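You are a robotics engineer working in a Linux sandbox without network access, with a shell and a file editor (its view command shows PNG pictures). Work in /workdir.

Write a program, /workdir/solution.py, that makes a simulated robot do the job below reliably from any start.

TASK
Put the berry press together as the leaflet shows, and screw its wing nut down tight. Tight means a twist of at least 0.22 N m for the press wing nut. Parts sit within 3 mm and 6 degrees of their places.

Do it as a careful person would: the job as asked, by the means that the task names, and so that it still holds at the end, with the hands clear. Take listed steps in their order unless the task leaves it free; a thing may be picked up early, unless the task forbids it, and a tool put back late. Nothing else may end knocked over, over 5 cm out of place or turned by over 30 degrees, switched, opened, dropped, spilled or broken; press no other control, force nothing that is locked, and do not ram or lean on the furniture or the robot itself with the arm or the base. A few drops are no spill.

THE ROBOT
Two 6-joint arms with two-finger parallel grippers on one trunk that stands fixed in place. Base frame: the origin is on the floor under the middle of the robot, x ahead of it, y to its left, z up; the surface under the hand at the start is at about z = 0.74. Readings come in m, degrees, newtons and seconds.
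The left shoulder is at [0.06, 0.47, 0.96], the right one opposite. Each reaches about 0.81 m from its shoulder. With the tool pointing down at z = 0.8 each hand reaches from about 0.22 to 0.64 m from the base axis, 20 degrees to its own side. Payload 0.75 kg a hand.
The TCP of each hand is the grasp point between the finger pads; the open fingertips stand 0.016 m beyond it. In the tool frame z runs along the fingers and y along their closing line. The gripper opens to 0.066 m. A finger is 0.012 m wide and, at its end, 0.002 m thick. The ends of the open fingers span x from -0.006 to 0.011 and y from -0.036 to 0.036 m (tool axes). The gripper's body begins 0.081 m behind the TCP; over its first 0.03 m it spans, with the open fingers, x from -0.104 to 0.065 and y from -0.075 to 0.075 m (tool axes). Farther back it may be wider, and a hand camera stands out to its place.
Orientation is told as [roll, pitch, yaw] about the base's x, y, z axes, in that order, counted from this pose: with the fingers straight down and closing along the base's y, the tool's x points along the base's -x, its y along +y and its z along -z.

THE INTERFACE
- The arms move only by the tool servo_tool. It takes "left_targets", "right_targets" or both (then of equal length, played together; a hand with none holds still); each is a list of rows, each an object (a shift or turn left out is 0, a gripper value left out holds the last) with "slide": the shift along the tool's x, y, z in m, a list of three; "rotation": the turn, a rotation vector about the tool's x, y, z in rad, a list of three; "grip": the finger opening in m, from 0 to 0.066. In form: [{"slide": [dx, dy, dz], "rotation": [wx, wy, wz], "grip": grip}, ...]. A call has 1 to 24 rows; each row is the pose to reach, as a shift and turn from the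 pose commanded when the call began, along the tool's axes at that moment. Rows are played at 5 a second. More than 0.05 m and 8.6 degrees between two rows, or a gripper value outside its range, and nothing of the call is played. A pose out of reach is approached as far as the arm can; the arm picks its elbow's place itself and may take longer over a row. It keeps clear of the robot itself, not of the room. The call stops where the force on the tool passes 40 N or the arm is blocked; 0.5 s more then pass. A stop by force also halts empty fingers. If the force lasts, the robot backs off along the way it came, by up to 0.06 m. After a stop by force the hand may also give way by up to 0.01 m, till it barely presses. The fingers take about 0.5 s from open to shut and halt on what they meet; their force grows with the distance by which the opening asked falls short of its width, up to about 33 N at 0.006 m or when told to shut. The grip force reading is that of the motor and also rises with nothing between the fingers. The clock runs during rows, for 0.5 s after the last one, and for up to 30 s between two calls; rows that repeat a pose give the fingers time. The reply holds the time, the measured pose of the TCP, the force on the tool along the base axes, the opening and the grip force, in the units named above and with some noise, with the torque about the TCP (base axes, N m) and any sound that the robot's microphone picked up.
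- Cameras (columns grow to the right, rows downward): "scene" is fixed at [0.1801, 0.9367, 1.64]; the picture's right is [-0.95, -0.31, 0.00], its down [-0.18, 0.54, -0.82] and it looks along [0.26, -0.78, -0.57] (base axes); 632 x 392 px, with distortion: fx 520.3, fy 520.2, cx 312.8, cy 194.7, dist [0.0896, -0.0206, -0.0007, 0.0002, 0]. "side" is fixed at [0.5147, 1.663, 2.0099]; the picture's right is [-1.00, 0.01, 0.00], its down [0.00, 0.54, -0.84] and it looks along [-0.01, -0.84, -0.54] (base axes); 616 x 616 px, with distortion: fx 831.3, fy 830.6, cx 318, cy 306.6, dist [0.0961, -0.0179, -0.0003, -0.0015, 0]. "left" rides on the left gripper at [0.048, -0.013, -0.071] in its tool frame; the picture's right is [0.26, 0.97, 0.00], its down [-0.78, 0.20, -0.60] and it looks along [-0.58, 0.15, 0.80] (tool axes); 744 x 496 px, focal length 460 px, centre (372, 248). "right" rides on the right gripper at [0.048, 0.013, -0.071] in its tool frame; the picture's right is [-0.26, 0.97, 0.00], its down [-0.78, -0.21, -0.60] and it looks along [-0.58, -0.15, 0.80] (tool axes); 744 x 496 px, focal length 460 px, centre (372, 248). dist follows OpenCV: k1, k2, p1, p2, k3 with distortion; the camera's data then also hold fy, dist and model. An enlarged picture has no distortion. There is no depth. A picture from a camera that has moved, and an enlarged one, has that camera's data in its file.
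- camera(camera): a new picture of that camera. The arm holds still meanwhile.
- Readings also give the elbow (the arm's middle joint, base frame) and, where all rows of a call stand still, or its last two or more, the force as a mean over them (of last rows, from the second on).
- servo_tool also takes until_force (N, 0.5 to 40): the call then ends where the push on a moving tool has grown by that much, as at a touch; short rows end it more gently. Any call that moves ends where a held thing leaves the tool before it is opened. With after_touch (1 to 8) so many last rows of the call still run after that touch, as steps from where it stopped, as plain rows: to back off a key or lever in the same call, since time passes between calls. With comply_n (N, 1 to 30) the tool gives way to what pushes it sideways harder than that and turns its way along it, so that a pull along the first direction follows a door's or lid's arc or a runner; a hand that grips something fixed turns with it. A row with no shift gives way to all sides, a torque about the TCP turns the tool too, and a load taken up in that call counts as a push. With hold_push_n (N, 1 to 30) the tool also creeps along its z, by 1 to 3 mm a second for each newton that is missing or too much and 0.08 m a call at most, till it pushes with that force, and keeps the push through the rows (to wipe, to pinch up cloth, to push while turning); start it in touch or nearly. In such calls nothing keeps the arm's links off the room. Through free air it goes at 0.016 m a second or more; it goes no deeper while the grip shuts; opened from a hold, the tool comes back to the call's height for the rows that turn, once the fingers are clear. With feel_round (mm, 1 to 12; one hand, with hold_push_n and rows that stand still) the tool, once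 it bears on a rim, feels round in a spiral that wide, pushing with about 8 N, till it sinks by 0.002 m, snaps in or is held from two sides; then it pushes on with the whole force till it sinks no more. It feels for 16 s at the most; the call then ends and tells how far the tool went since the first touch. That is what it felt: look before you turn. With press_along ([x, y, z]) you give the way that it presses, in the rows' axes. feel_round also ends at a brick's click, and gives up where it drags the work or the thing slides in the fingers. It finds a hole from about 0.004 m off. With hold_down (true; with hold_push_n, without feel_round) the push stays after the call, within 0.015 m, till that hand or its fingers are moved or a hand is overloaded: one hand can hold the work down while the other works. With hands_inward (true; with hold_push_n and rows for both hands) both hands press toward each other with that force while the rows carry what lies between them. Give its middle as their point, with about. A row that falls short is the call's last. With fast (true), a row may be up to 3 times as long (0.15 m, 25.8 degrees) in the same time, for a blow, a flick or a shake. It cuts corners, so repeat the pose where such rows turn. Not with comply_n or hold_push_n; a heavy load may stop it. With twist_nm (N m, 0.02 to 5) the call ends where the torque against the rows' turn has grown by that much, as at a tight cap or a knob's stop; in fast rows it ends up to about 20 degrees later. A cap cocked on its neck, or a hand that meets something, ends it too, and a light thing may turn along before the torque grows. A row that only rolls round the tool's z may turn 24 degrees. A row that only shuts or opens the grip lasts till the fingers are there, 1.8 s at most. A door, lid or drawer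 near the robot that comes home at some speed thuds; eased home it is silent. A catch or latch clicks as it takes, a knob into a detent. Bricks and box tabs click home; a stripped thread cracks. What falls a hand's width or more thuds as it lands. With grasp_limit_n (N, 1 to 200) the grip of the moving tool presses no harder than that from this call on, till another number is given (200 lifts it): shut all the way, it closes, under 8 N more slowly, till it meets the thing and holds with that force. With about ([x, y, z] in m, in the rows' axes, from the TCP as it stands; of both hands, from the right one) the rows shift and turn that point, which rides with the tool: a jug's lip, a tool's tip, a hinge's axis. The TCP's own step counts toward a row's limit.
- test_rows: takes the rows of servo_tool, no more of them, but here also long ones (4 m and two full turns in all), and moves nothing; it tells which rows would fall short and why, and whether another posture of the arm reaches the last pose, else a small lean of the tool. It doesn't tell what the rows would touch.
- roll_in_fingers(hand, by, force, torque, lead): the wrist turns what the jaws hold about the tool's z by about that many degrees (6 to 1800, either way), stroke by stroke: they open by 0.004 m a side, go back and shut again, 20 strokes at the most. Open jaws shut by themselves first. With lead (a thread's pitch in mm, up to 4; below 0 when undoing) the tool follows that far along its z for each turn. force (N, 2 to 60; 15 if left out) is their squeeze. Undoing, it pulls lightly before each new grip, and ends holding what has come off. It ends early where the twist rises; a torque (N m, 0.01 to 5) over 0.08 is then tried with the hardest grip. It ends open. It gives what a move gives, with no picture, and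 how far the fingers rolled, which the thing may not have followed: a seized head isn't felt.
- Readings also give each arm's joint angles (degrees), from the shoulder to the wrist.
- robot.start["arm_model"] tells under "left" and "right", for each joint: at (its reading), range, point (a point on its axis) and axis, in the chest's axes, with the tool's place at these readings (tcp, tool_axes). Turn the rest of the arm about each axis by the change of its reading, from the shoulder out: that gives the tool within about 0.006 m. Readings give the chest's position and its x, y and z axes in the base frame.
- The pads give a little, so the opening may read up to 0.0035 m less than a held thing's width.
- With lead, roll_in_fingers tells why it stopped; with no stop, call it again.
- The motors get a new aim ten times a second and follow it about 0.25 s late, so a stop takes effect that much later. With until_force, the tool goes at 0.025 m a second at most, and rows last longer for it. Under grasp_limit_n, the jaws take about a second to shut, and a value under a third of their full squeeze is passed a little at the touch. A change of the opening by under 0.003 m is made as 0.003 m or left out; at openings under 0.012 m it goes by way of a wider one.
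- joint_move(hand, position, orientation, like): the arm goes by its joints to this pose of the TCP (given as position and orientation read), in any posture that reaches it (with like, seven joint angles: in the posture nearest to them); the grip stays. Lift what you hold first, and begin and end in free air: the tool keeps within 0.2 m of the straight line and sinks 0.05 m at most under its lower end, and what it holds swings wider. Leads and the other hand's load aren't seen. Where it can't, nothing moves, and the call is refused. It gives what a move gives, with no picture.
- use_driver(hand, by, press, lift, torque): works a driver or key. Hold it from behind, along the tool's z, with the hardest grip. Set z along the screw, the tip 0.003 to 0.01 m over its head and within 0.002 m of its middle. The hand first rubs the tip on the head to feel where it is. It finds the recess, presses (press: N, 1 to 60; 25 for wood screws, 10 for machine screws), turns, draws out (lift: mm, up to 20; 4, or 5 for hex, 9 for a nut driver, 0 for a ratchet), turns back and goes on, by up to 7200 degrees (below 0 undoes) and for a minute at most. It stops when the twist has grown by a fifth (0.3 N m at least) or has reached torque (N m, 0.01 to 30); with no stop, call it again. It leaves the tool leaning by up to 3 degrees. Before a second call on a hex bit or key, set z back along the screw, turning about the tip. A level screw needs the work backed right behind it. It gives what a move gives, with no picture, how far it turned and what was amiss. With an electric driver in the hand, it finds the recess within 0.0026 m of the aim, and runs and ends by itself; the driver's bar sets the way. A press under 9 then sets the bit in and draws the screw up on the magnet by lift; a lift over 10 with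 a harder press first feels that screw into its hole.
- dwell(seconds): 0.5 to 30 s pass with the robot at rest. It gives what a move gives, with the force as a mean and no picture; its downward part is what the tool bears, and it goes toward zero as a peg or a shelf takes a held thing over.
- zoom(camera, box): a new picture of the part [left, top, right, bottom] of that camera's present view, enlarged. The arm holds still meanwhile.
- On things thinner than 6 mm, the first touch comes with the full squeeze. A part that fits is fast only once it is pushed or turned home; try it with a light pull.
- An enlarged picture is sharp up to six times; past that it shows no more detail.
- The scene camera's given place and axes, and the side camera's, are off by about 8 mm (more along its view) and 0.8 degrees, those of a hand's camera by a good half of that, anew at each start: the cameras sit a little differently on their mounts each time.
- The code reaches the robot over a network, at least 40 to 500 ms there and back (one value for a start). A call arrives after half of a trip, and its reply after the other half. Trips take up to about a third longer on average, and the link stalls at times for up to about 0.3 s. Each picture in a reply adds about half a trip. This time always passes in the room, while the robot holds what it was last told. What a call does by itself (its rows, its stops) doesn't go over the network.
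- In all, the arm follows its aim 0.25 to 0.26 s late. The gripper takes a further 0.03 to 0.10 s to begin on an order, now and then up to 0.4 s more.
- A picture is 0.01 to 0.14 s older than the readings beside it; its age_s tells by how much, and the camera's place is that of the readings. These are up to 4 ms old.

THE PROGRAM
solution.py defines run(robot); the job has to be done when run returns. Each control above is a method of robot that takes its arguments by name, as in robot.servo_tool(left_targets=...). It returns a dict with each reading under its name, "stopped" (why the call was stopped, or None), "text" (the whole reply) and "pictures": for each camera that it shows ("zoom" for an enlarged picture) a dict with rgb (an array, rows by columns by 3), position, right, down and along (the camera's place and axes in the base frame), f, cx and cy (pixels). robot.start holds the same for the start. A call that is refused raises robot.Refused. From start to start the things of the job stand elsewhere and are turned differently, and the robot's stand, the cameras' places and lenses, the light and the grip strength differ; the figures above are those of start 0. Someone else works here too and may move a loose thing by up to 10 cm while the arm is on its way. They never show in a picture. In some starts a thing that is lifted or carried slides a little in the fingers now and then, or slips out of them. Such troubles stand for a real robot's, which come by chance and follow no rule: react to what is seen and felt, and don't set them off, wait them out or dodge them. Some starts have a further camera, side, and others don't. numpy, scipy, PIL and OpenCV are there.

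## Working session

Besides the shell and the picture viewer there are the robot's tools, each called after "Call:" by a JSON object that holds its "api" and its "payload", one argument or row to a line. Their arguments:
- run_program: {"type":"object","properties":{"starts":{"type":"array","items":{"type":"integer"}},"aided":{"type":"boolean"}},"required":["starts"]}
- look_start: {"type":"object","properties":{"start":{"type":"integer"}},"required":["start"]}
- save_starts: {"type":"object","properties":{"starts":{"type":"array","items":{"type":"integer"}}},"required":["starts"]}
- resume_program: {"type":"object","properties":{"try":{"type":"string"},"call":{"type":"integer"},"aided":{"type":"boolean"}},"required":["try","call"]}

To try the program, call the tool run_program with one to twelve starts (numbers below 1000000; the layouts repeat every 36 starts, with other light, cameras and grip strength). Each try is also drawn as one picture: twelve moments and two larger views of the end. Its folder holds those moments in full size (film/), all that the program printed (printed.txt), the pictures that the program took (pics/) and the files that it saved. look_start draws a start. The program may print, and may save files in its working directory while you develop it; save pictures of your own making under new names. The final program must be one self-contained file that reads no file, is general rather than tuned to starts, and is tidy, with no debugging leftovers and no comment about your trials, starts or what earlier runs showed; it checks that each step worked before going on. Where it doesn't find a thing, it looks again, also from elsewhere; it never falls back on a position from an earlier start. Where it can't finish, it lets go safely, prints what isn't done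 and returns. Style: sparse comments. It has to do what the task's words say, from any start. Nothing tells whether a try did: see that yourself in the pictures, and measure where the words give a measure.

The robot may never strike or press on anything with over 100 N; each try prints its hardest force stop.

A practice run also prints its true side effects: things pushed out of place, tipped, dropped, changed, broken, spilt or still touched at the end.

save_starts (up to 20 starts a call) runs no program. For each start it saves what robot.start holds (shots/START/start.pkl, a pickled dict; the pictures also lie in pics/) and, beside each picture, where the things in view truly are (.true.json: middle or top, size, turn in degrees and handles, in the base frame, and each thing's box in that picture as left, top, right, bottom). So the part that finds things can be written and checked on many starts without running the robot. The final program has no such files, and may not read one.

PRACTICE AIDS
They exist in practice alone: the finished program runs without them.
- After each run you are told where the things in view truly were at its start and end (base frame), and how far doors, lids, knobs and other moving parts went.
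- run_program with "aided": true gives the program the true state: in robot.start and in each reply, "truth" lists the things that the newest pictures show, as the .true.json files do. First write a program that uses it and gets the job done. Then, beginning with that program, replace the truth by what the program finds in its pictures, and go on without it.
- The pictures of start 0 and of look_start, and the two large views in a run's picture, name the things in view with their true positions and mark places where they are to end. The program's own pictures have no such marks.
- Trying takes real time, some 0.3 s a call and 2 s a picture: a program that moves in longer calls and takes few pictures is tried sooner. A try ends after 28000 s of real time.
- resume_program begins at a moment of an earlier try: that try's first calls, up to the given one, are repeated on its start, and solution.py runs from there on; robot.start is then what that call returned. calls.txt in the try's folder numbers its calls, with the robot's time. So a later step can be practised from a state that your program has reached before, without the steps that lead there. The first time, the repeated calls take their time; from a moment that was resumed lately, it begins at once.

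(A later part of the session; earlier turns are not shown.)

Call:
{"api": "run_program", "payload": {
  "starts": [286,287,288,289,290,291,292,293,294,295,296,297]
}}

```text
start 286: the program ran to its end; ended at 2371 s after 1200 calls; force stops 0; side effects: none; picture: runs/044_start286/film.png
truly, at the start (base frame, m): press stave middle [0.502, 0.284, 0.803], turned -90.0 degrees; press stave middle [0.502, 0.22, 0.803], turned -90.0 degrees; press stave middle [0.502, 0.156, 0.803], turned -90.0 degrees; press stave middle [0.55, 0.284, 0.803], turned -90.0 degrees; press stave middle [0.55, 0.22, 0.803], turned -90.0 degrees; press stave middle [0.55, 0.156, 0.803], turned -90.0 degrees; press stave middle [0.598, 0.284, 0.803], turned -90.0 degrees; press stave middle [0.598, 0.22, 0.803], turned -90.0 degrees; press stave middle [0.598, 0.156, 0.803], turned -90.0 degrees; drain grid middle [0.599, -0.22, 0.75], turned -82.0 degrees; basket hoop middle [0.383, -0.221, 0.758], turned -114.0 degrees; pressing plate middle [0.426, -0.425, 0.783], turned -92.0 degrees; pressing block middle [0.624, -0.364, 0.756], turned -105.0 degrees; thrust collar middle [0.567, -0.438, 0.745], turned -129.0 degrees; press wing nut middle [0.718, -0.382, 0.758], turned -66.0 degrees
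truly, at the end (base frame, m): press stave middle [0.582, -0.031, 0.835], turned -69.0 degrees; press stave middle [0.558, -0.098, 0.835], turned -150.0 degrees; press stave middle [0.474, -0.05, 0.835], turned -90.0 degrees; press stave middle [0.558, -0.002, 0.835], turned -30.0 degrees; press stave middle [0.52, 0.005, 0.835], turned 9.0 degrees; press stave middle [0.521, -0.105, 0.835], turned 171.0 degrees; press stave middle [0.583, -0.069, 0.835], turned -110.0 degrees; press stave middle [0.487, -0.087, 0.835], turned -50.0 degrees; press stave middle [0.487, -0.014, 0.835], turned -130.0 degrees; drain grid middle [0.53, -0.05, 0.79], turned -8.0 degrees; basket hoop middle [0.531, -0.05, 0.893], turned -90.0 degrees; pressing plate middle [0.53, -0.049, 0.842], turned -12.0 degrees; pressing block middle [0.53, -0.05, 0.901], turned -15.0 degrees; thrust collar middle [0.53, -0.049, 0.922], turned -99.0 degrees; press wing nut middle [0.53, -0.05, 0.946], turned 62.0 degrees
The press is put together and its wing nut is tight.

start 287: the program ran to its end; ended at 2582 s after 1302 calls; force stops 0; side effects: none; picture: runs/044_start287/film.png
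truly, at the start (base frame, m): press stave middle [0.502, 0.284, 0.803], turned -90.0 degrees; press stave middle [0.502, 0.22, 0.803], turned -90.0 degrees; press stave middle [0.502, 0.156, 0.803], turned -90.0 degrees; press stave middle [0.55, 0.284, 0.803], turned -90.0 degrees; press stave middle [0.55, 0.22, 0.803], turned -90.0 degrees; press stave middle [0.55, 0.156, 0.803], turned -90.0 degrees; press stave middle [0.598, 0.284, 0.803], turned -90.0 degrees; press stave middle [0.598, 0.22, 0.803], turned -90.0 degrees; press stave middle [0.598, 0.156, 0.803], turned -90.0 degrees; drain grid middle [0.67, -0.268, 0.75], turned -87.0 degrees; basket hoop middle [0.428, -0.252, 0.758], turned -103.0 degrees; pressing plate middle [0.407, -0.419, 0.783], turned -60.0 degrees; pressing block middle [0.574, -0.265, 0.756], turned -87.0 degrees; thrust collar middle [0.763, -0.435, 0.745], turned -107.0 degrees; press wing nut middle [0.758, -0.247, 0.758], turned -106.0 degrees
truly, at the end (base frame, m): press stave middle [0.583, -0.03, 0.835], turned -70.0 degrees; press stave middle [0.558, -0.099, 0.835], turned -150.0 degrees; press stave middle [0.474, -0.05, 0.835], turned -90.0 degrees; press stave middle [0.558, -0.001, 0.835], turned -30.0 degrees; press stave middle [0.521, 0.005, 0.835], turned 10.0 degrees; press stave middle [0.521, -0.105, 0.835], turned 170.0 degrees; press stave middle [0.583, -0.069, 0.835], turned -110.0 degrees; press stave middle [0.487, -0.086, 0.835], turned -50.0 degrees; press stave middle [0.487, -0.014, 0.835], turned -129.0 degrees; drain grid middle [0.53, -0.051, 0.79], turned -62.0 degrees; basket hoop middle [0.53, -0.051, 0.893], turned 90.0 degrees; pressing plate middle [0.529, -0.049, 0.842], turned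 22.0 degrees; pressing block middle [0.531, -0.05, 0.901], turned -7.0 degrees; thrust collar middle [0.531, -0.05, 0.922], turned -117.0 degrees; press wing nut middle [0.53, -0.05, 0.946], turned -117.0 degrees
The press is put together and its wing nut is tight.

start 288: the program ran to its end; ended at 2216 s after 1246 calls; force stops 0; side effects: none; picture: runs/044_start288/film.png
truly, at the start (base frame, m): press stave middle [0.502, 0.284, 0.803], turned -90.0 degrees; press stave middle [0.502, 0.22, 0.803], turned -90.0 degrees; press stave middle [0.502, 0.156, 0.803], turned -90.0 degrees; press stave middle [0.55, 0.284, 0.803], turned -90.0 degrees; press stave middle [0.55, 0.22, 0.803], turned -90.0 degrees; press stave middle [0.55, 0.156, 0.803], turned -90.0 degrees; press stave middle [0.598, 0.284, 0.803], turned -90.0 degrees; press stave middle [0.598, 0.22, 0.803], turned -90.0 degrees; press stave middle [0.598, 0.156, 0.803], turned -90.0 degrees; drain grid middle [0.641, -0.251, 0.75], turned -78.0 degrees; basket hoop middle [0.449, -0.254, 0.758], turned -88.0 degrees; pressing plate middle [0.497, -0.409, 0.783], turned -74.0 degrees; pressing block middle [0.632, -0.366, 0.756], turned -81.0 degrees; thrust collar middle [0.597, -0.468, 0.745], turned -83.0 degrees; press wing nut middle [0.724, -0.395, 0.758], turned -124.0 degrees
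truly, at the end (base frame, m): press stave middle [0.582, -0.031, 0.835], turned -69.0 degrees; press stave middle [0.558, -0.098, 0.835], turned -150.0 degrees; press stave middle [0.474, -0.05, 0.835], turned -90.0 degrees; press stave middle [0.558, -0.001, 0.835], turned -30.0 degrees; press stave middle [0.52, 0.005, 0.835], turned 10.0 degrees; press stave middle [0.52, -0.105, 0.835], turned 171.0 degrees; press stave middle [0.582, -0.069, 0.835], turned -110.0 degrees; press stave middle [0.486, -0.086, 0.835], turned -50.0 degrees; press stave middle [0.487, -0.015, 0.835], turned -130.0 degrees; drain grid middle [0.531, -0.051, 0.79], turned -58.0 degrees; basket hoop middle [0.531, -0.05, 0.893], turned 90.0 degrees; pressing plate middle [0.529, -0.049, 0.842], turned 0.0 degrees; pressing block middle [0.53, -0.05, 0.901], turned -61.0 degrees; thrust collar middle [0.53, -0.051, 0.922], turned -32.0 degrees; press wing nut middle [0.53, -0.05, 0.946], turned -119.0 degrees
The press is put together and its wing nut is tight.

start 289: the program ran to its end; ended at 2457 s after 1234 calls; force stops 0; side effects: none; picture: runs/044_start289/film.png
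truly, at the start (base frame, m): press stave middle [0.502, 0.284, 0.803], turned -90.0 degrees; press stave middle [0.502, 0.22, 0.803], turned -90.0 degrees; press stave middle [0.502, 0.156, 0.803], turned -90.0 degrees; press stave middle [0.55, 0.284, 0.803], turned -90.0 degrees; press stave middle [0.55, 0.22, 0.803], turned -90.0 degrees; press stave middle [0.55, 0.156, 0.803], turned -90.0 degrees; press stave middle [0.598, 0.284, 0.803], turned -90.0 degrees; press stave middle [0.598, 0.22, 0.803], turned -90.0 degrees; press stave middle [0.598, 0.156, 0.803], turned -90.0 degrees; drain grid middle [0.658, -0.255, 0.75], turned -110.0 degrees; basket hoop middle [0.467, -0.276, 0.758], turned -84.0 degrees; pressing plate middle [0.447, -0.441, 0.783], turned -94.0 degrees; pressing block middle [0.622, -0.365, 0.756], turned -88.0 degrees; thrust collar middle [0.552, -0.413, 0.745], turned -57.0 degrees; press wing nut middle [0.694, -0.4, 0.758], turned -106.0 degrees
truly, at the end (base frame, m): press stave middle [0.582, -0.031, 0.835], turned -70.0 degrees; press stave middle [0.558, -0.098, 0.835], turned -150.0 degrees; press stave middle [0.474, -0.05, 0.835], turned -90.0 degrees; press stave middle [0.558, -0.002, 0.835], turned -30.0 degrees; press stave middle [0.52, 0.005, 0.835], turned 9.0 degrees; press stave middle [0.521, -0.105, 0.835], turned 170.0 degrees; press stave middle [0.582, -0.069, 0.835], turned -110.0 degrees; press stave middle [0.487, -0.086, 0.835], turned -50.0 degrees; press stave middle [0.487, -0.014, 0.835], turned -130.0 degrees; drain grid middle [0.53, -0.05, 0.79], turned -97.0 degrees; basket hoop middle [0.529, -0.051, 0.893], turned -90.0 degrees; pressing plate middle [0.529, -0.049, 0.842], turned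 -26.0 degrees; pressing block middle [0.53, -0.05, 0.901], turned -78.0 degrees; thrust collar middle [0.531, -0.049, 0.922], turned -24.0 degrees; press wing nut middle [0.53, -0.05, 0.946], turned -110.0 degrees
the right arm was stopped: stopped in row 7 (right hand): the held thing left the tool; the commanded pose is now the measured one
The press is put together and its wing nut is tight.

start 290: the program ran to its end; ended at 2153 s after 1215 calls; force stops 0; side effects: none; picture: runs/044_start290/film.png
truly, at the start (base frame, m): press stave middle [0.502, 0.284, 0.803], turned -90.0 degrees; press stave middle [0.502, 0.22, 0.803], turned -90.0 degrees; press stave middle [0.502, 0.156, 0.803], turned -90.0 degrees; press stave middle [0.55, 0.284, 0.803], turned -90.0 degrees; press stave middle [0.55, 0.22, 0.803], turned -90.0 degrees; press stave middle [0.55, 0.156, 0.803], turned -90.0 degrees; press stave middle [0.598, 0.284, 0.803], turned -90.0 degrees; press stave middle [0.598, 0.22, 0.803], turned -90.0 degrees; press stave middle [0.598, 0.156, 0.803], turned -90.0 degrees; drain grid middle [0.696, -0.226, 0.75], turned -97.0 degrees; basket hoop middle [0.489, -0.27, 0.758], turned -94.0 degrees; pressing plate middle [0.513, -0.436, 0.783], turned -75.0 degrees; pressing block middle [0.624, -0.372, 0.756], turned -95.0 degrees; thrust collar middle [0.611, -0.466, 0.745], turned -109.0 degrees; press wing nut middle [0.685, -0.333, 0.758], turned -90.0 degrees
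truly, at the end (base frame, m): press stave middle [0.582, -0.031, 0.835], turned -69.0 degrees; press stave middle [0.558, -0.099, 0.835], turned -150.0 degrees; press stave middle [0.474, -0.05, 0.835], turned -90.0 degrees; press stave middle [0.558, -0.002, 0.835], turned -30.0 degrees; press stave middle [0.52, 0.005, 0.835], turned 9.0 degrees; press stave middle [0.52, -0.105, 0.835], turned 170.0 degrees; press stave middle [0.583, -0.069, 0.835], turned -110.0 degrees; press stave middle [0.487, -0.086, 0.835], turned -50.0 degrees; press stave middle [0.487, -0.014, 0.835], turned -130.0 degrees; drain grid middle [0.53, -0.05, 0.79], turned -88.0 degrees; basket hoop middle [0.53, -0.05, 0.893], turned -91.0 degrees; pressing plate middle [0.53, -0.05, 0.842], turned -152.0 degrees; pressing block middle [0.531, -0.05, 0.901], turned -7.0 degrees; thrust collar middle [0.531, -0.05, 0.922], turned -59.0 degrees; press wing nut middle [0.53, -0.05, 0.946], turned -122.0 degrees
the pressing plate is not where it was
The press is put together and its wing nut is tight.

start 291: the program ran to its end; ended at 2381 s after 1247 calls; force stops 0; side effects: none; picture: runs/044_start291/film.png
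truly, at the start (base frame, m): press stave middle [0.502, 0.284, 0.803], turned -90.0 degrees; press stave middle [0.502, 0.22, 0.803], turned -90.0 degrees; press stave middle [0.502, 0.156, 0.803], turned -90.0 degrees; press stave middle [0.55, 0.284, 0.803], turned -90.0 degrees; press stave middle [0.55, 0.22, 0.803], turned -90.0 degrees; press stave middle [0.55, 0.156, 0.803], turned -90.0 degrees; press stave middle [0.598, 0.284, 0.803], turned -90.0 degrees; press stave middle [0.598, 0.22, 0.803], turned -90.0 degrees; press stave middle [0.598, 0.156, 0.803], turned -90.0 degrees; drain grid middle [0.667, -0.22, 0.75], turned -86.0 degrees; basket hoop middle [0.466, -0.263, 0.758], turned -84.0 degrees; pressing plate middle [0.475, -0.445, 0.783], turned -60.0 degrees; pressing block middle [0.637, -0.312, 0.756], turned -79.0 degrees; thrust collar middle [0.683, -0.459, 0.745], turned -119.0 degrees; press wing nut middle [0.709, -0.368, 0.758], turned -95.0 degrees
truly, at the end (base frame, m): press stave middle [0.583, -0.031, 0.835], turned -69.0 degrees; press stave middle [0.558, -0.098, 0.835], turned -149.0 degrees; press stave middle [0.474, -0.05, 0.835], turned -90.0 degrees; press stave middle [0.558, -0.002, 0.835], turned -30.0 degrees; press stave middle [0.52, 0.005, 0.835], turned 10.0 degrees; press stave middle [0.52, -0.105, 0.835], turned 171.0 degrees; press stave middle [0.583, -0.069, 0.835], turned -109.0 degrees; press stave middle [0.487, -0.086, 0.835], turned -50.0 degrees; press stave middle [0.487, -0.014, 0.835], turned -129.0 degrees; drain grid middle [0.53, -0.049, 0.79], turned -14.0 degrees; basket hoop middle [0.53, -0.05, 0.893], turned -90.0 degrees; pressing plate middle [0.529, -0.05, 0.842], turned -117.0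 degrees; pressing block middle [0.531, -0.049, 0.901], turned -53.0 degrees; thrust collar middle [0.53, -0.049, 0.922], turned -16.0 degrees; press wing nut middle [0.53, -0.05, 0.946], turned -111.0 degrees
the thrust collar is not where it was
The press is put together and its wing nut is tight.

start 292: the program ran to its end; ended at 2228 s after 1226 calls; force stops 0; side effects: none; picture: runs/044_start292/film.png
truly, at the start (base frame, m): press stave middle [0.502, 0.284, 0.803], turned -90.0 degrees; press stave middle [0.502, 0.22, 0.803], turned -90.0 degrees; press stave middle [0.502, 0.156, 0.803], turned -90.0 degrees; press stave middle [0.55, 0.284, 0.803], turned -90.0 degrees; press stave middle [0.55, 0.22, 0.803], turned -90.0 degrees; press stave middle [0.55, 0.156, 0.803], turned -90.0 degrees; press stave middle [0.598, 0.284, 0.803], turned -90.0 degrees; press stave middle [0.598, 0.22, 0.803], turned -90.0 degrees; press stave middle [0.598, 0.156, 0.803], turned -90.0 degrees; drain grid middle [0.662, -0.248, 0.75], turned -123.0 degrees; basket hoop middle [0.483, -0.259, 0.758], turned -96.0 degrees; pressing plate middle [0.431, -0.417, 0.783], turned -118.0 degrees; pressing block middle [0.607, -0.363, 0.756], turned -107.0 degrees; thrust collar middle [0.664, -0.447, 0.745], turned -108.0 degrees; press wing nut middle [0.743, -0.398, 0.758], turned -102.0 degrees
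truly, at the end (base frame, m): press stave middle [0.583, -0.031, 0.835], turned -70.0 degrees; press stave middle [0.558, -0.098, 0.835], turned -149.0 degrees; press stave middle [0.474, -0.05, 0.835], turned -90.0 degrees; press stave middle [0.558, -0.002, 0.835], turned -31.0 degrees; press stave middle [0.521, 0.005, 0.835], turned 10.0 degrees; press stave middle [0.521, -0.105, 0.835], turned 170.0 degrees; press stave middle [0.583, -0.069, 0.835], turned -110.0 degrees; press stave middle [0.487, -0.086, 0.835], turned -50.0 degrees; press stave middle [0.487, -0.014, 0.835], turned -130.0 degrees; drain grid middle [0.53, -0.049, 0.79], turned -99.0 degrees; basket hoop middle [0.53, -0.05, 0.893], turned -90.0 degrees; pressing plate middle [0.529, -0.05, 0.842], turned 159.0 degrees; pressing block middle [0.531, -0.049, 0.901], turned -17.0 degrees; thrust collar middle [0.531, -0.05, 0.922], turned -57.0 degrees; press wing nut middle [0.53, -0.05, 0.946], turned -121.0 degrees
The press is put together and its wing nut is tight.

start 293: the program ran to its end; ended at 2374 s after 1199 calls; force stops 0; side effects: none; picture: runs/044_start293/film.png
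truly, at the start (base frame, m): press stave middle [0.502, 0.284, 0.803], turned -90.0 degrees; press stave middle [0.502, 0.22, 0.803], turned -90.0 degrees; press stave middle [0.502, 0.156, 0.803], turned -90.0 degrees; press stave middle [0.55, 0.284, 0.803], turned -90.0 degrees; press stave middle [0.55, 0.22, 0.803], turned -90.0 degrees; press stave middle [0.55, 0.156, 0.803], turned -90.0 degrees; press stave middle [0.598, 0.284, 0.803], turned -90.0 degrees; press stave middle [0.598, 0.22, 0.803], turned -90.0 degrees; press stave middle [0.598, 0.156, 0.803], turned -90.0 degrees; drain grid middle [0.636, -0.236, 0.75], turned -111.0 degrees; basket hoop middle [0.458, -0.258, 0.758], turned -99.0 degrees; pressing plate middle [0.46, -0.43, 0.783], turned -79.0 degrees; pressing block middle [0.581, -0.345, 0.756], turned -97.0 degrees; thrust collar middle [0.669, -0.478, 0.745], turned -71.0 degrees; press wing nut middle [0.7, -0.388, 0.758], turned -75.0 degrees
truly, at the end (base frame, m): press stave middle [0.582, -0.031, 0.835], turned -69.0 degrees; press stave middle [0.559, -0.099, 0.835], turned -149.0 degrees; press stave middle [0.474, -0.05, 0.835], turned -90.0 degrees; press stave middle [0.558, -0.002, 0.835], turned -30.0 degrees; press stave middle [0.52, 0.005, 0.835], turned 10.0 degrees; press stave middle [0.52, -0.105, 0.835], turned 171.0 degrees; press stave middle [0.582, -0.069, 0.835], turned -110.0 degrees; press stave middle [0.487, -0.086, 0.835], turned -50.0 degrees; press stave middle [0.487, -0.014, 0.835], turned -130.0 degrees; drain grid middle [0.529, -0.05, 0.79], turned -149.0 degrees; basket hoop middle [0.529, -0.051, 0.893], turned -91.0 degrees; pressing plate middle [0.529, -0.05, 0.842], turned -149.0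 degrees; pressing block middle [0.53, -0.05, 0.901], turned -7.0 degrees; thrust collar middle [0.531, -0.05, 0.922], turned 37.0 degrees; press wing nut middle [0.53, -0.05, 0.946], turned 63.0 degrees
The press is put together and its wing nut is tight.

start 294: the program ran to its end; ended at 2579 s after 1236 calls; force stops 0; side effects: none; picture: runs/044_start294/film.png
truly, at the start (base frame, m): press stave middle [0.502, 0.284, 0.803], turned -90.0 degrees; press stave middle [0.502, 0.22, 0.803], turned -90.0 degrees; press stave middle [0.502, 0.156, 0.803], turned -90.0 degrees; press stave middle [0.55, 0.284, 0.803], turned -90.0 degrees; press stave middle [0.55, 0.22, 0.803], turned -90.0 degrees; press stave middle [0.55, 0.156, 0.803], turned -90.0 degrees; press stave middle [0.598, 0.284, 0.803], turned -90.0 degrees; press stave middle [0.598, 0.22, 0.803], turned -90.0 degrees; press stave middle [0.598, 0.156, 0.803], turned -90.0 degrees; drain grid middle [0.721, -0.261, 0.75], turned -78.0 degrees; basket hoop middle [0.499, -0.252, 0.758], turned -93.0 degrees; pressing plate middle [0.491, -0.428, 0.783], turned -59.0 degrees; pressing block middle [0.642, -0.355, 0.756], turned -93.0 degrees; thrust collar middle [0.636, -0.442, 0.745], turned -62.0 degrees; press wing nut middle [0.756, -0.396, 0.758], turned -84.0 degrees
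truly, at the end (base frame, m): press stave middle [0.582, -0.031, 0.835], turned -70.0 degrees; press stave middle [0.558, -0.098, 0.835], turned -150.0 degrees; press stave middle [0.474, -0.05, 0.835], turned -90.0 degrees; press stave middle [0.558, -0.002, 0.835], turned -30.0 degrees; press stave middle [0.52, 0.005, 0.835], turned 10.0 degrees; press stave middle [0.521, -0.105, 0.835], turned 170.0 degrees; press stave middle [0.583, -0.069, 0.835], turned -110.0 degrees; press stave middle [0.487, -0.086, 0.835], turned -50.0 degrees; press stave middle [0.487, -0.014, 0.835], turned -130.0 degrees; drain grid middle [0.53, -0.051, 0.79], turned -67.0 degrees; basket hoop middle [0.529, -0.051, 0.893], turned -90.0 degrees; pressing plate middle [0.53, -0.049, 0.842], turned -135.0 degrees; pressing block middle [0.529, -0.05, 0.901], turned -14.0 degrees; thrust collar middle [0.531, -0.049, 0.922], turned -31.0 degrees; press wing nut middle [0.53, -0.05, 0.946], turned 77.0 degrees
The press is put together and its wing nut is tight.

start 295: the program ran to its end; ended at 2149 s after 1229 calls; force stops 0; side effects: none; picture: runs/044_start295/film.png
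truly, at the start (base frame, m): press stave middle [0.502, 0.284, 0.803], turned -90.0 degrees; press stave middle [0.502, 0.22, 0.803], turned -90.0 degrees; press stave middle [0.502, 0.156, 0.803], turned -90.0 degrees; press stave middle [0.55, 0.284, 0.803], turned -90.0 degrees; press stave middle [0.55, 0.22, 0.803], turned -90.0 degrees; press stave middle [0.55, 0.156, 0.803], turned -90.0 degrees; press stave middle [0.598, 0.284, 0.803], turned -90.0 degrees; press stave middle [0.598, 0.22, 0.803], turned -90.0 degrees; press stave middle [0.598, 0.156, 0.803], turned -90.0 degrees; drain grid middle [0.558, -0.234, 0.75], turned -82.0 degrees; basket hoop middle [0.407, -0.236, 0.758], turned -106.0 degrees; pressing plate middle [0.507, -0.429, 0.783], turned -122.0 degrees; pressing block middle [0.681, -0.364, 0.756], turned -67.0 degrees; thrust collar middle [0.651, -0.449, 0.745], turned -127.0 degrees; press wing nut middle [0.697, -0.264, 0.758], turned -105.0 degrees
truly, at the end (base frame, m): press stave middle [0.582, -0.031, 0.835], turned -70.0 degrees; press stave middle [0.558, -0.098, 0.835], turned -150.0 degrees; press stave middle [0.474, -0.05, 0.835], turned -90.0 degrees; press stave middle [0.558, -0.001, 0.835], turned -30.0 degrees; press stave middle [0.521, 0.005, 0.835], turned 10.0 degrees; press stave middle [0.52, -0.105, 0.835], turned 170.0 degrees; press stave middle [0.582, -0.069, 0.835], turned -110.0 degrees; press stave middle [0.487, -0.087, 0.835], turned -50.0 degrees; press stave middle [0.488, -0.014, 0.835], turned -130.0 degrees; drain grid middle [0.53, -0.05, 0.79], turned -132.0 degrees; basket hoop middle [0.529, -0.05, 0.893], turned -91.0 degrees; pressing plate middle [0.53, -0.049, 0.842], turned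 -62.0 degrees; pressing block middle [0.529, -0.05, 0.901], turned -36.0 degrees; thrust collar middle [0.53, -0.049, 0.922], turned -157.0 degrees; press wing nut middle [0.53, -0.05, 0.946], turned -119.0 degrees
no way to set the thrust collar down
no way to set the thrust collar down
The press is put together and its wing nut is tight.

start 296: the program ran to its end; ended at 2510 s after 1303 calls; force stops 0; side effects: none; picture: runs/044_start296/film.png
truly, at the start (base frame, m): press stave middle [0.502, 0.284, 0.803], turned -90.0 degrees; press stave middle [0.502, 0.22, 0.803], turned -90.0 degrees; press stave middle [0.502, 0.156, 0.803], turned -90.0 degrees; press stave middle [0.55, 0.284, 0.803], turned -90.0 degrees; press stave middle [0.55, 0.22, 0.803], turned -90.0 degrees; press stave middle [0.55, 0.156, 0.803], turned -90.0 degrees; press stave middle [0.598, 0.284, 0.803], turned -90.0 degrees; press stave middle [0.598, 0.22, 0.803], turned -90.0 degrees; press stave middle [0.598, 0.156, 0.803], turned -90.0 degrees; drain grid middle [0.673, -0.263, 0.75], turned -101.0 degrees; basket hoop middle [0.424, -0.277, 0.758], turned -94.0 degrees; pressing plate middle [0.47, -0.446, 0.783], turned -101.0 degrees; pressing block middle [0.641, -0.373, 0.756], turned -105.0 degrees; thrust collar middle [0.572, -0.432, 0.745], turned -105.0 degrees; press wing nut middle [0.72, -0.38, 0.758], turned -101.0 degrees
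truly, at the end (base frame, m): press stave middle [0.582, -0.03, 0.835], turned -70.0 degrees; press stave middle [0.558, -0.098, 0.835], turned -150.0 degrees; press stave middle [0.474, -0.05, 0.835], turned -90.0 degrees; press stave middle [0.559, -0.001, 0.835], turned -30.0 degrees; press stave middle [0.52, 0.005, 0.835], turned 10.0 degrees; press stave middle [0.521, -0.105, 0.835], turned 170.0 degrees; press stave middle [0.583, -0.069, 0.835], turned -110.0 degrees; press stave middle [0.487, -0.086, 0.835], turned -50.0 degrees; press stave middle [0.487, -0.014, 0.835], turned -130.0 degrees; drain grid middle [0.53, -0.05, 0.79], turned -97.0 degrees; basket hoop middle [0.53, -0.049, 0.893], turned 90.0 degrees; pressing plate middle [0.529, -0.051, 0.842], turned -28.0 degrees; pressing block middle [0.53, -0.05, 0.901], turned -5.0 degrees; thrust collar middle [0.53, -0.049, 0.922], turned -146.0 degrees; press wing nut middle [0.53, -0.05, 0.946], turned -111.0 degrees
the right arm was stopped: stopped in row 8 (right hand): the held thing left the tool; the commanded pose is now the measured one
The press is put together and its wing nut is tight.

start 297: the program ran to its end; ended at 2208 s after 1270 calls; force stops 0; side effects: none; picture: runs/044_start297/film.png
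truly, at the start (base frame, m): press stave middle [0.502, 0.284, 0.803], turned -90.0 degrees; press stave middle [0.502, 0.22, 0.803], turned -90.0 degrees; press stave middle [0.502, 0.156, 0.803], turned -90.0 degrees; press stave middle [0.55, 0.284, 0.803], turned -90.0 degrees; press stave middle [0.55, 0.22, 0.803], turned -90.0 degrees; press stave middle [0.55, 0.156, 0.803], turned -90.0 degrees; press stave middle [0.598, 0.284, 0.803], turned -90.0 degrees; press stave middle [0.598, 0.22, 0.803], turned -90.0 degrees; press stave middle [0.598, 0.156, 0.803], turned -90.0 degrees; drain grid middle [0.68, -0.231, 0.75], turned -120.0 degrees; basket hoop middle [0.444, -0.279, 0.758], turned -86.0 degrees; pressing plate middle [0.518, -0.431, 0.783], turned -88.0 degrees; pressing block middle [0.637, -0.349, 0.756], turned -108.0 degrees; thrust collar middle [0.656, -0.457, 0.745], turned -75.0 degrees; press wing nut middle [0.707, -0.371, 0.758], turned -86.0 degrees
truly, at the end (base frame, m): press stave middle [0.583, -0.031, 0.835], turned -70.0 degrees; press stave middle [0.558, -0.098, 0.835], turned -150.0 degrees; press stave middle [0.474, -0.05, 0.835], turned -91.0 degrees; press stave middle [0.558, -0.001, 0.835], turned -31.0 degrees; press stave middle [0.52, 0.005, 0.835], turned 10.0 degrees; press stave middle [0.521, -0.105, 0.835], turned 170.0 degrees; press stave middle [0.582, -0.069, 0.835], turned -110.0 degrees; press stave middle [0.487, -0.086, 0.835], turned -50.0 degrees; press stave middle [0.487, -0.014, 0.835], turned -130.0 degrees; drain grid middle [0.53, -0.05, 0.79], turned -107.0 degrees; basket hoop middle [0.531, -0.05, 0.893], turned 90.0 degrees; pressing plate middle [0.529, -0.049, 0.842], turned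 -145.0 degrees; pressing block middle [0.531, -0.05, 0.901], turned -28.0 degrees; thrust collar middle [0.531, -0.05, 0.922], turned -55.0 degrees; press wing nut middle [0.53, -0.05, 0.946], turned -116.0 degrees
The press is put together and its wing nut is tight.
```

```bash
cd /workdir; cmp solution.py tmp/final_042.py && cmp solution.py runs/044_start297/solution.py && echo same; grep -c "open(\|truth\|pickle" solution.py; cat runs/04[234]_start*/printed.txt | sed 's/in row [0-9]*//' | cut -c1-100 | sort | uniq -c; grep -l "left the tool" runs/04[234]_start*/printed.txt | wc -l
```

```text
same
0
     36 The press is put together and its wing nut is tight.
      2 no way to set the thrust collar down
      1 the basket hoop is not where it was
      1 the pressing block is not where it was
      1 the pressing plate is not where it was
      7 the right arm was stopped: stopped  (right hand): the held thing left the tool; the commanded pose i
      1 the thrust collar is not where it was
6
```

View /workdir/runs/044_start295/film.png

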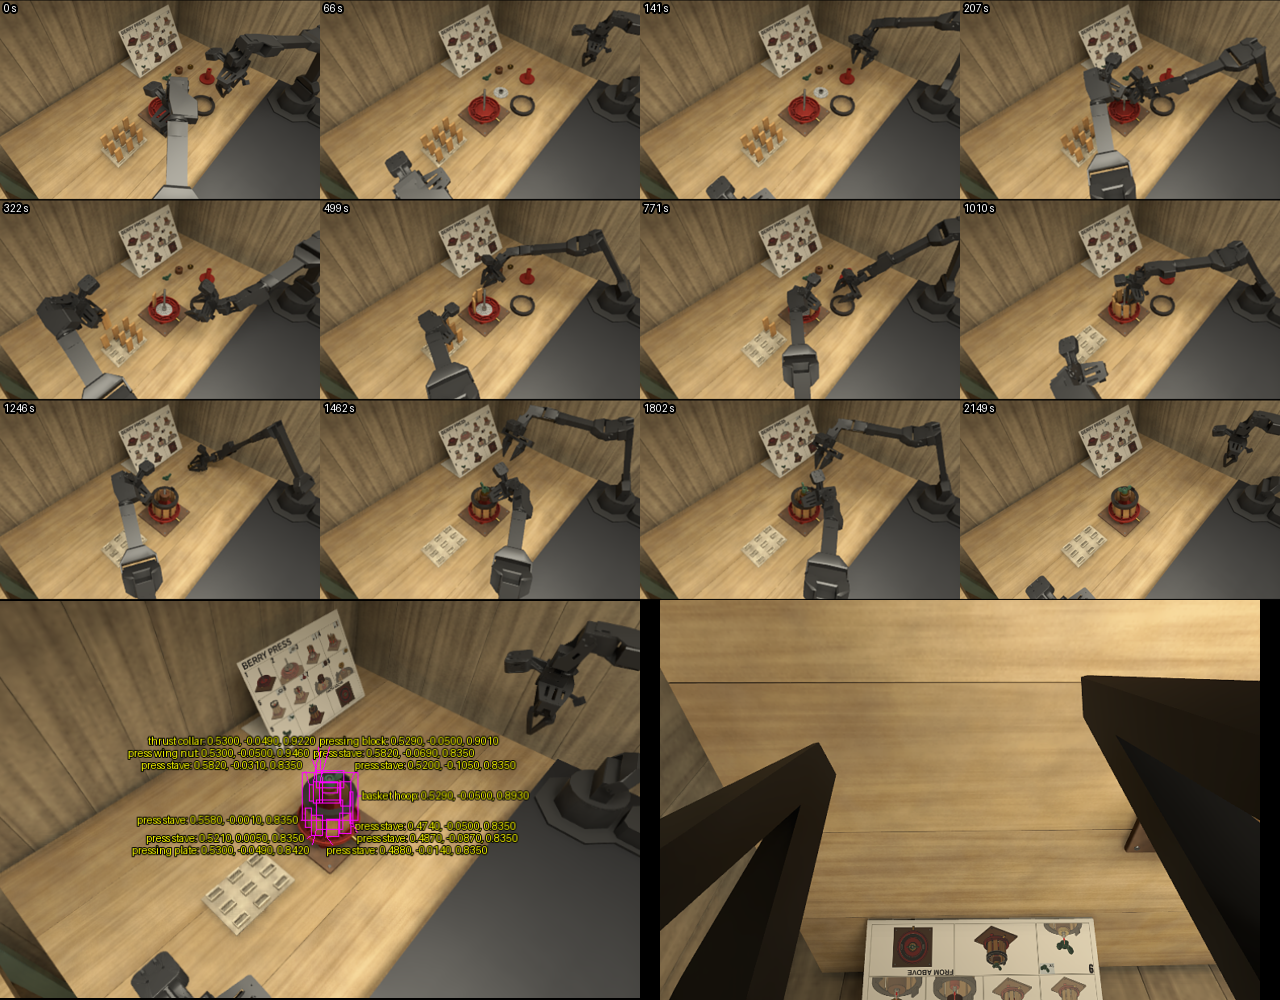

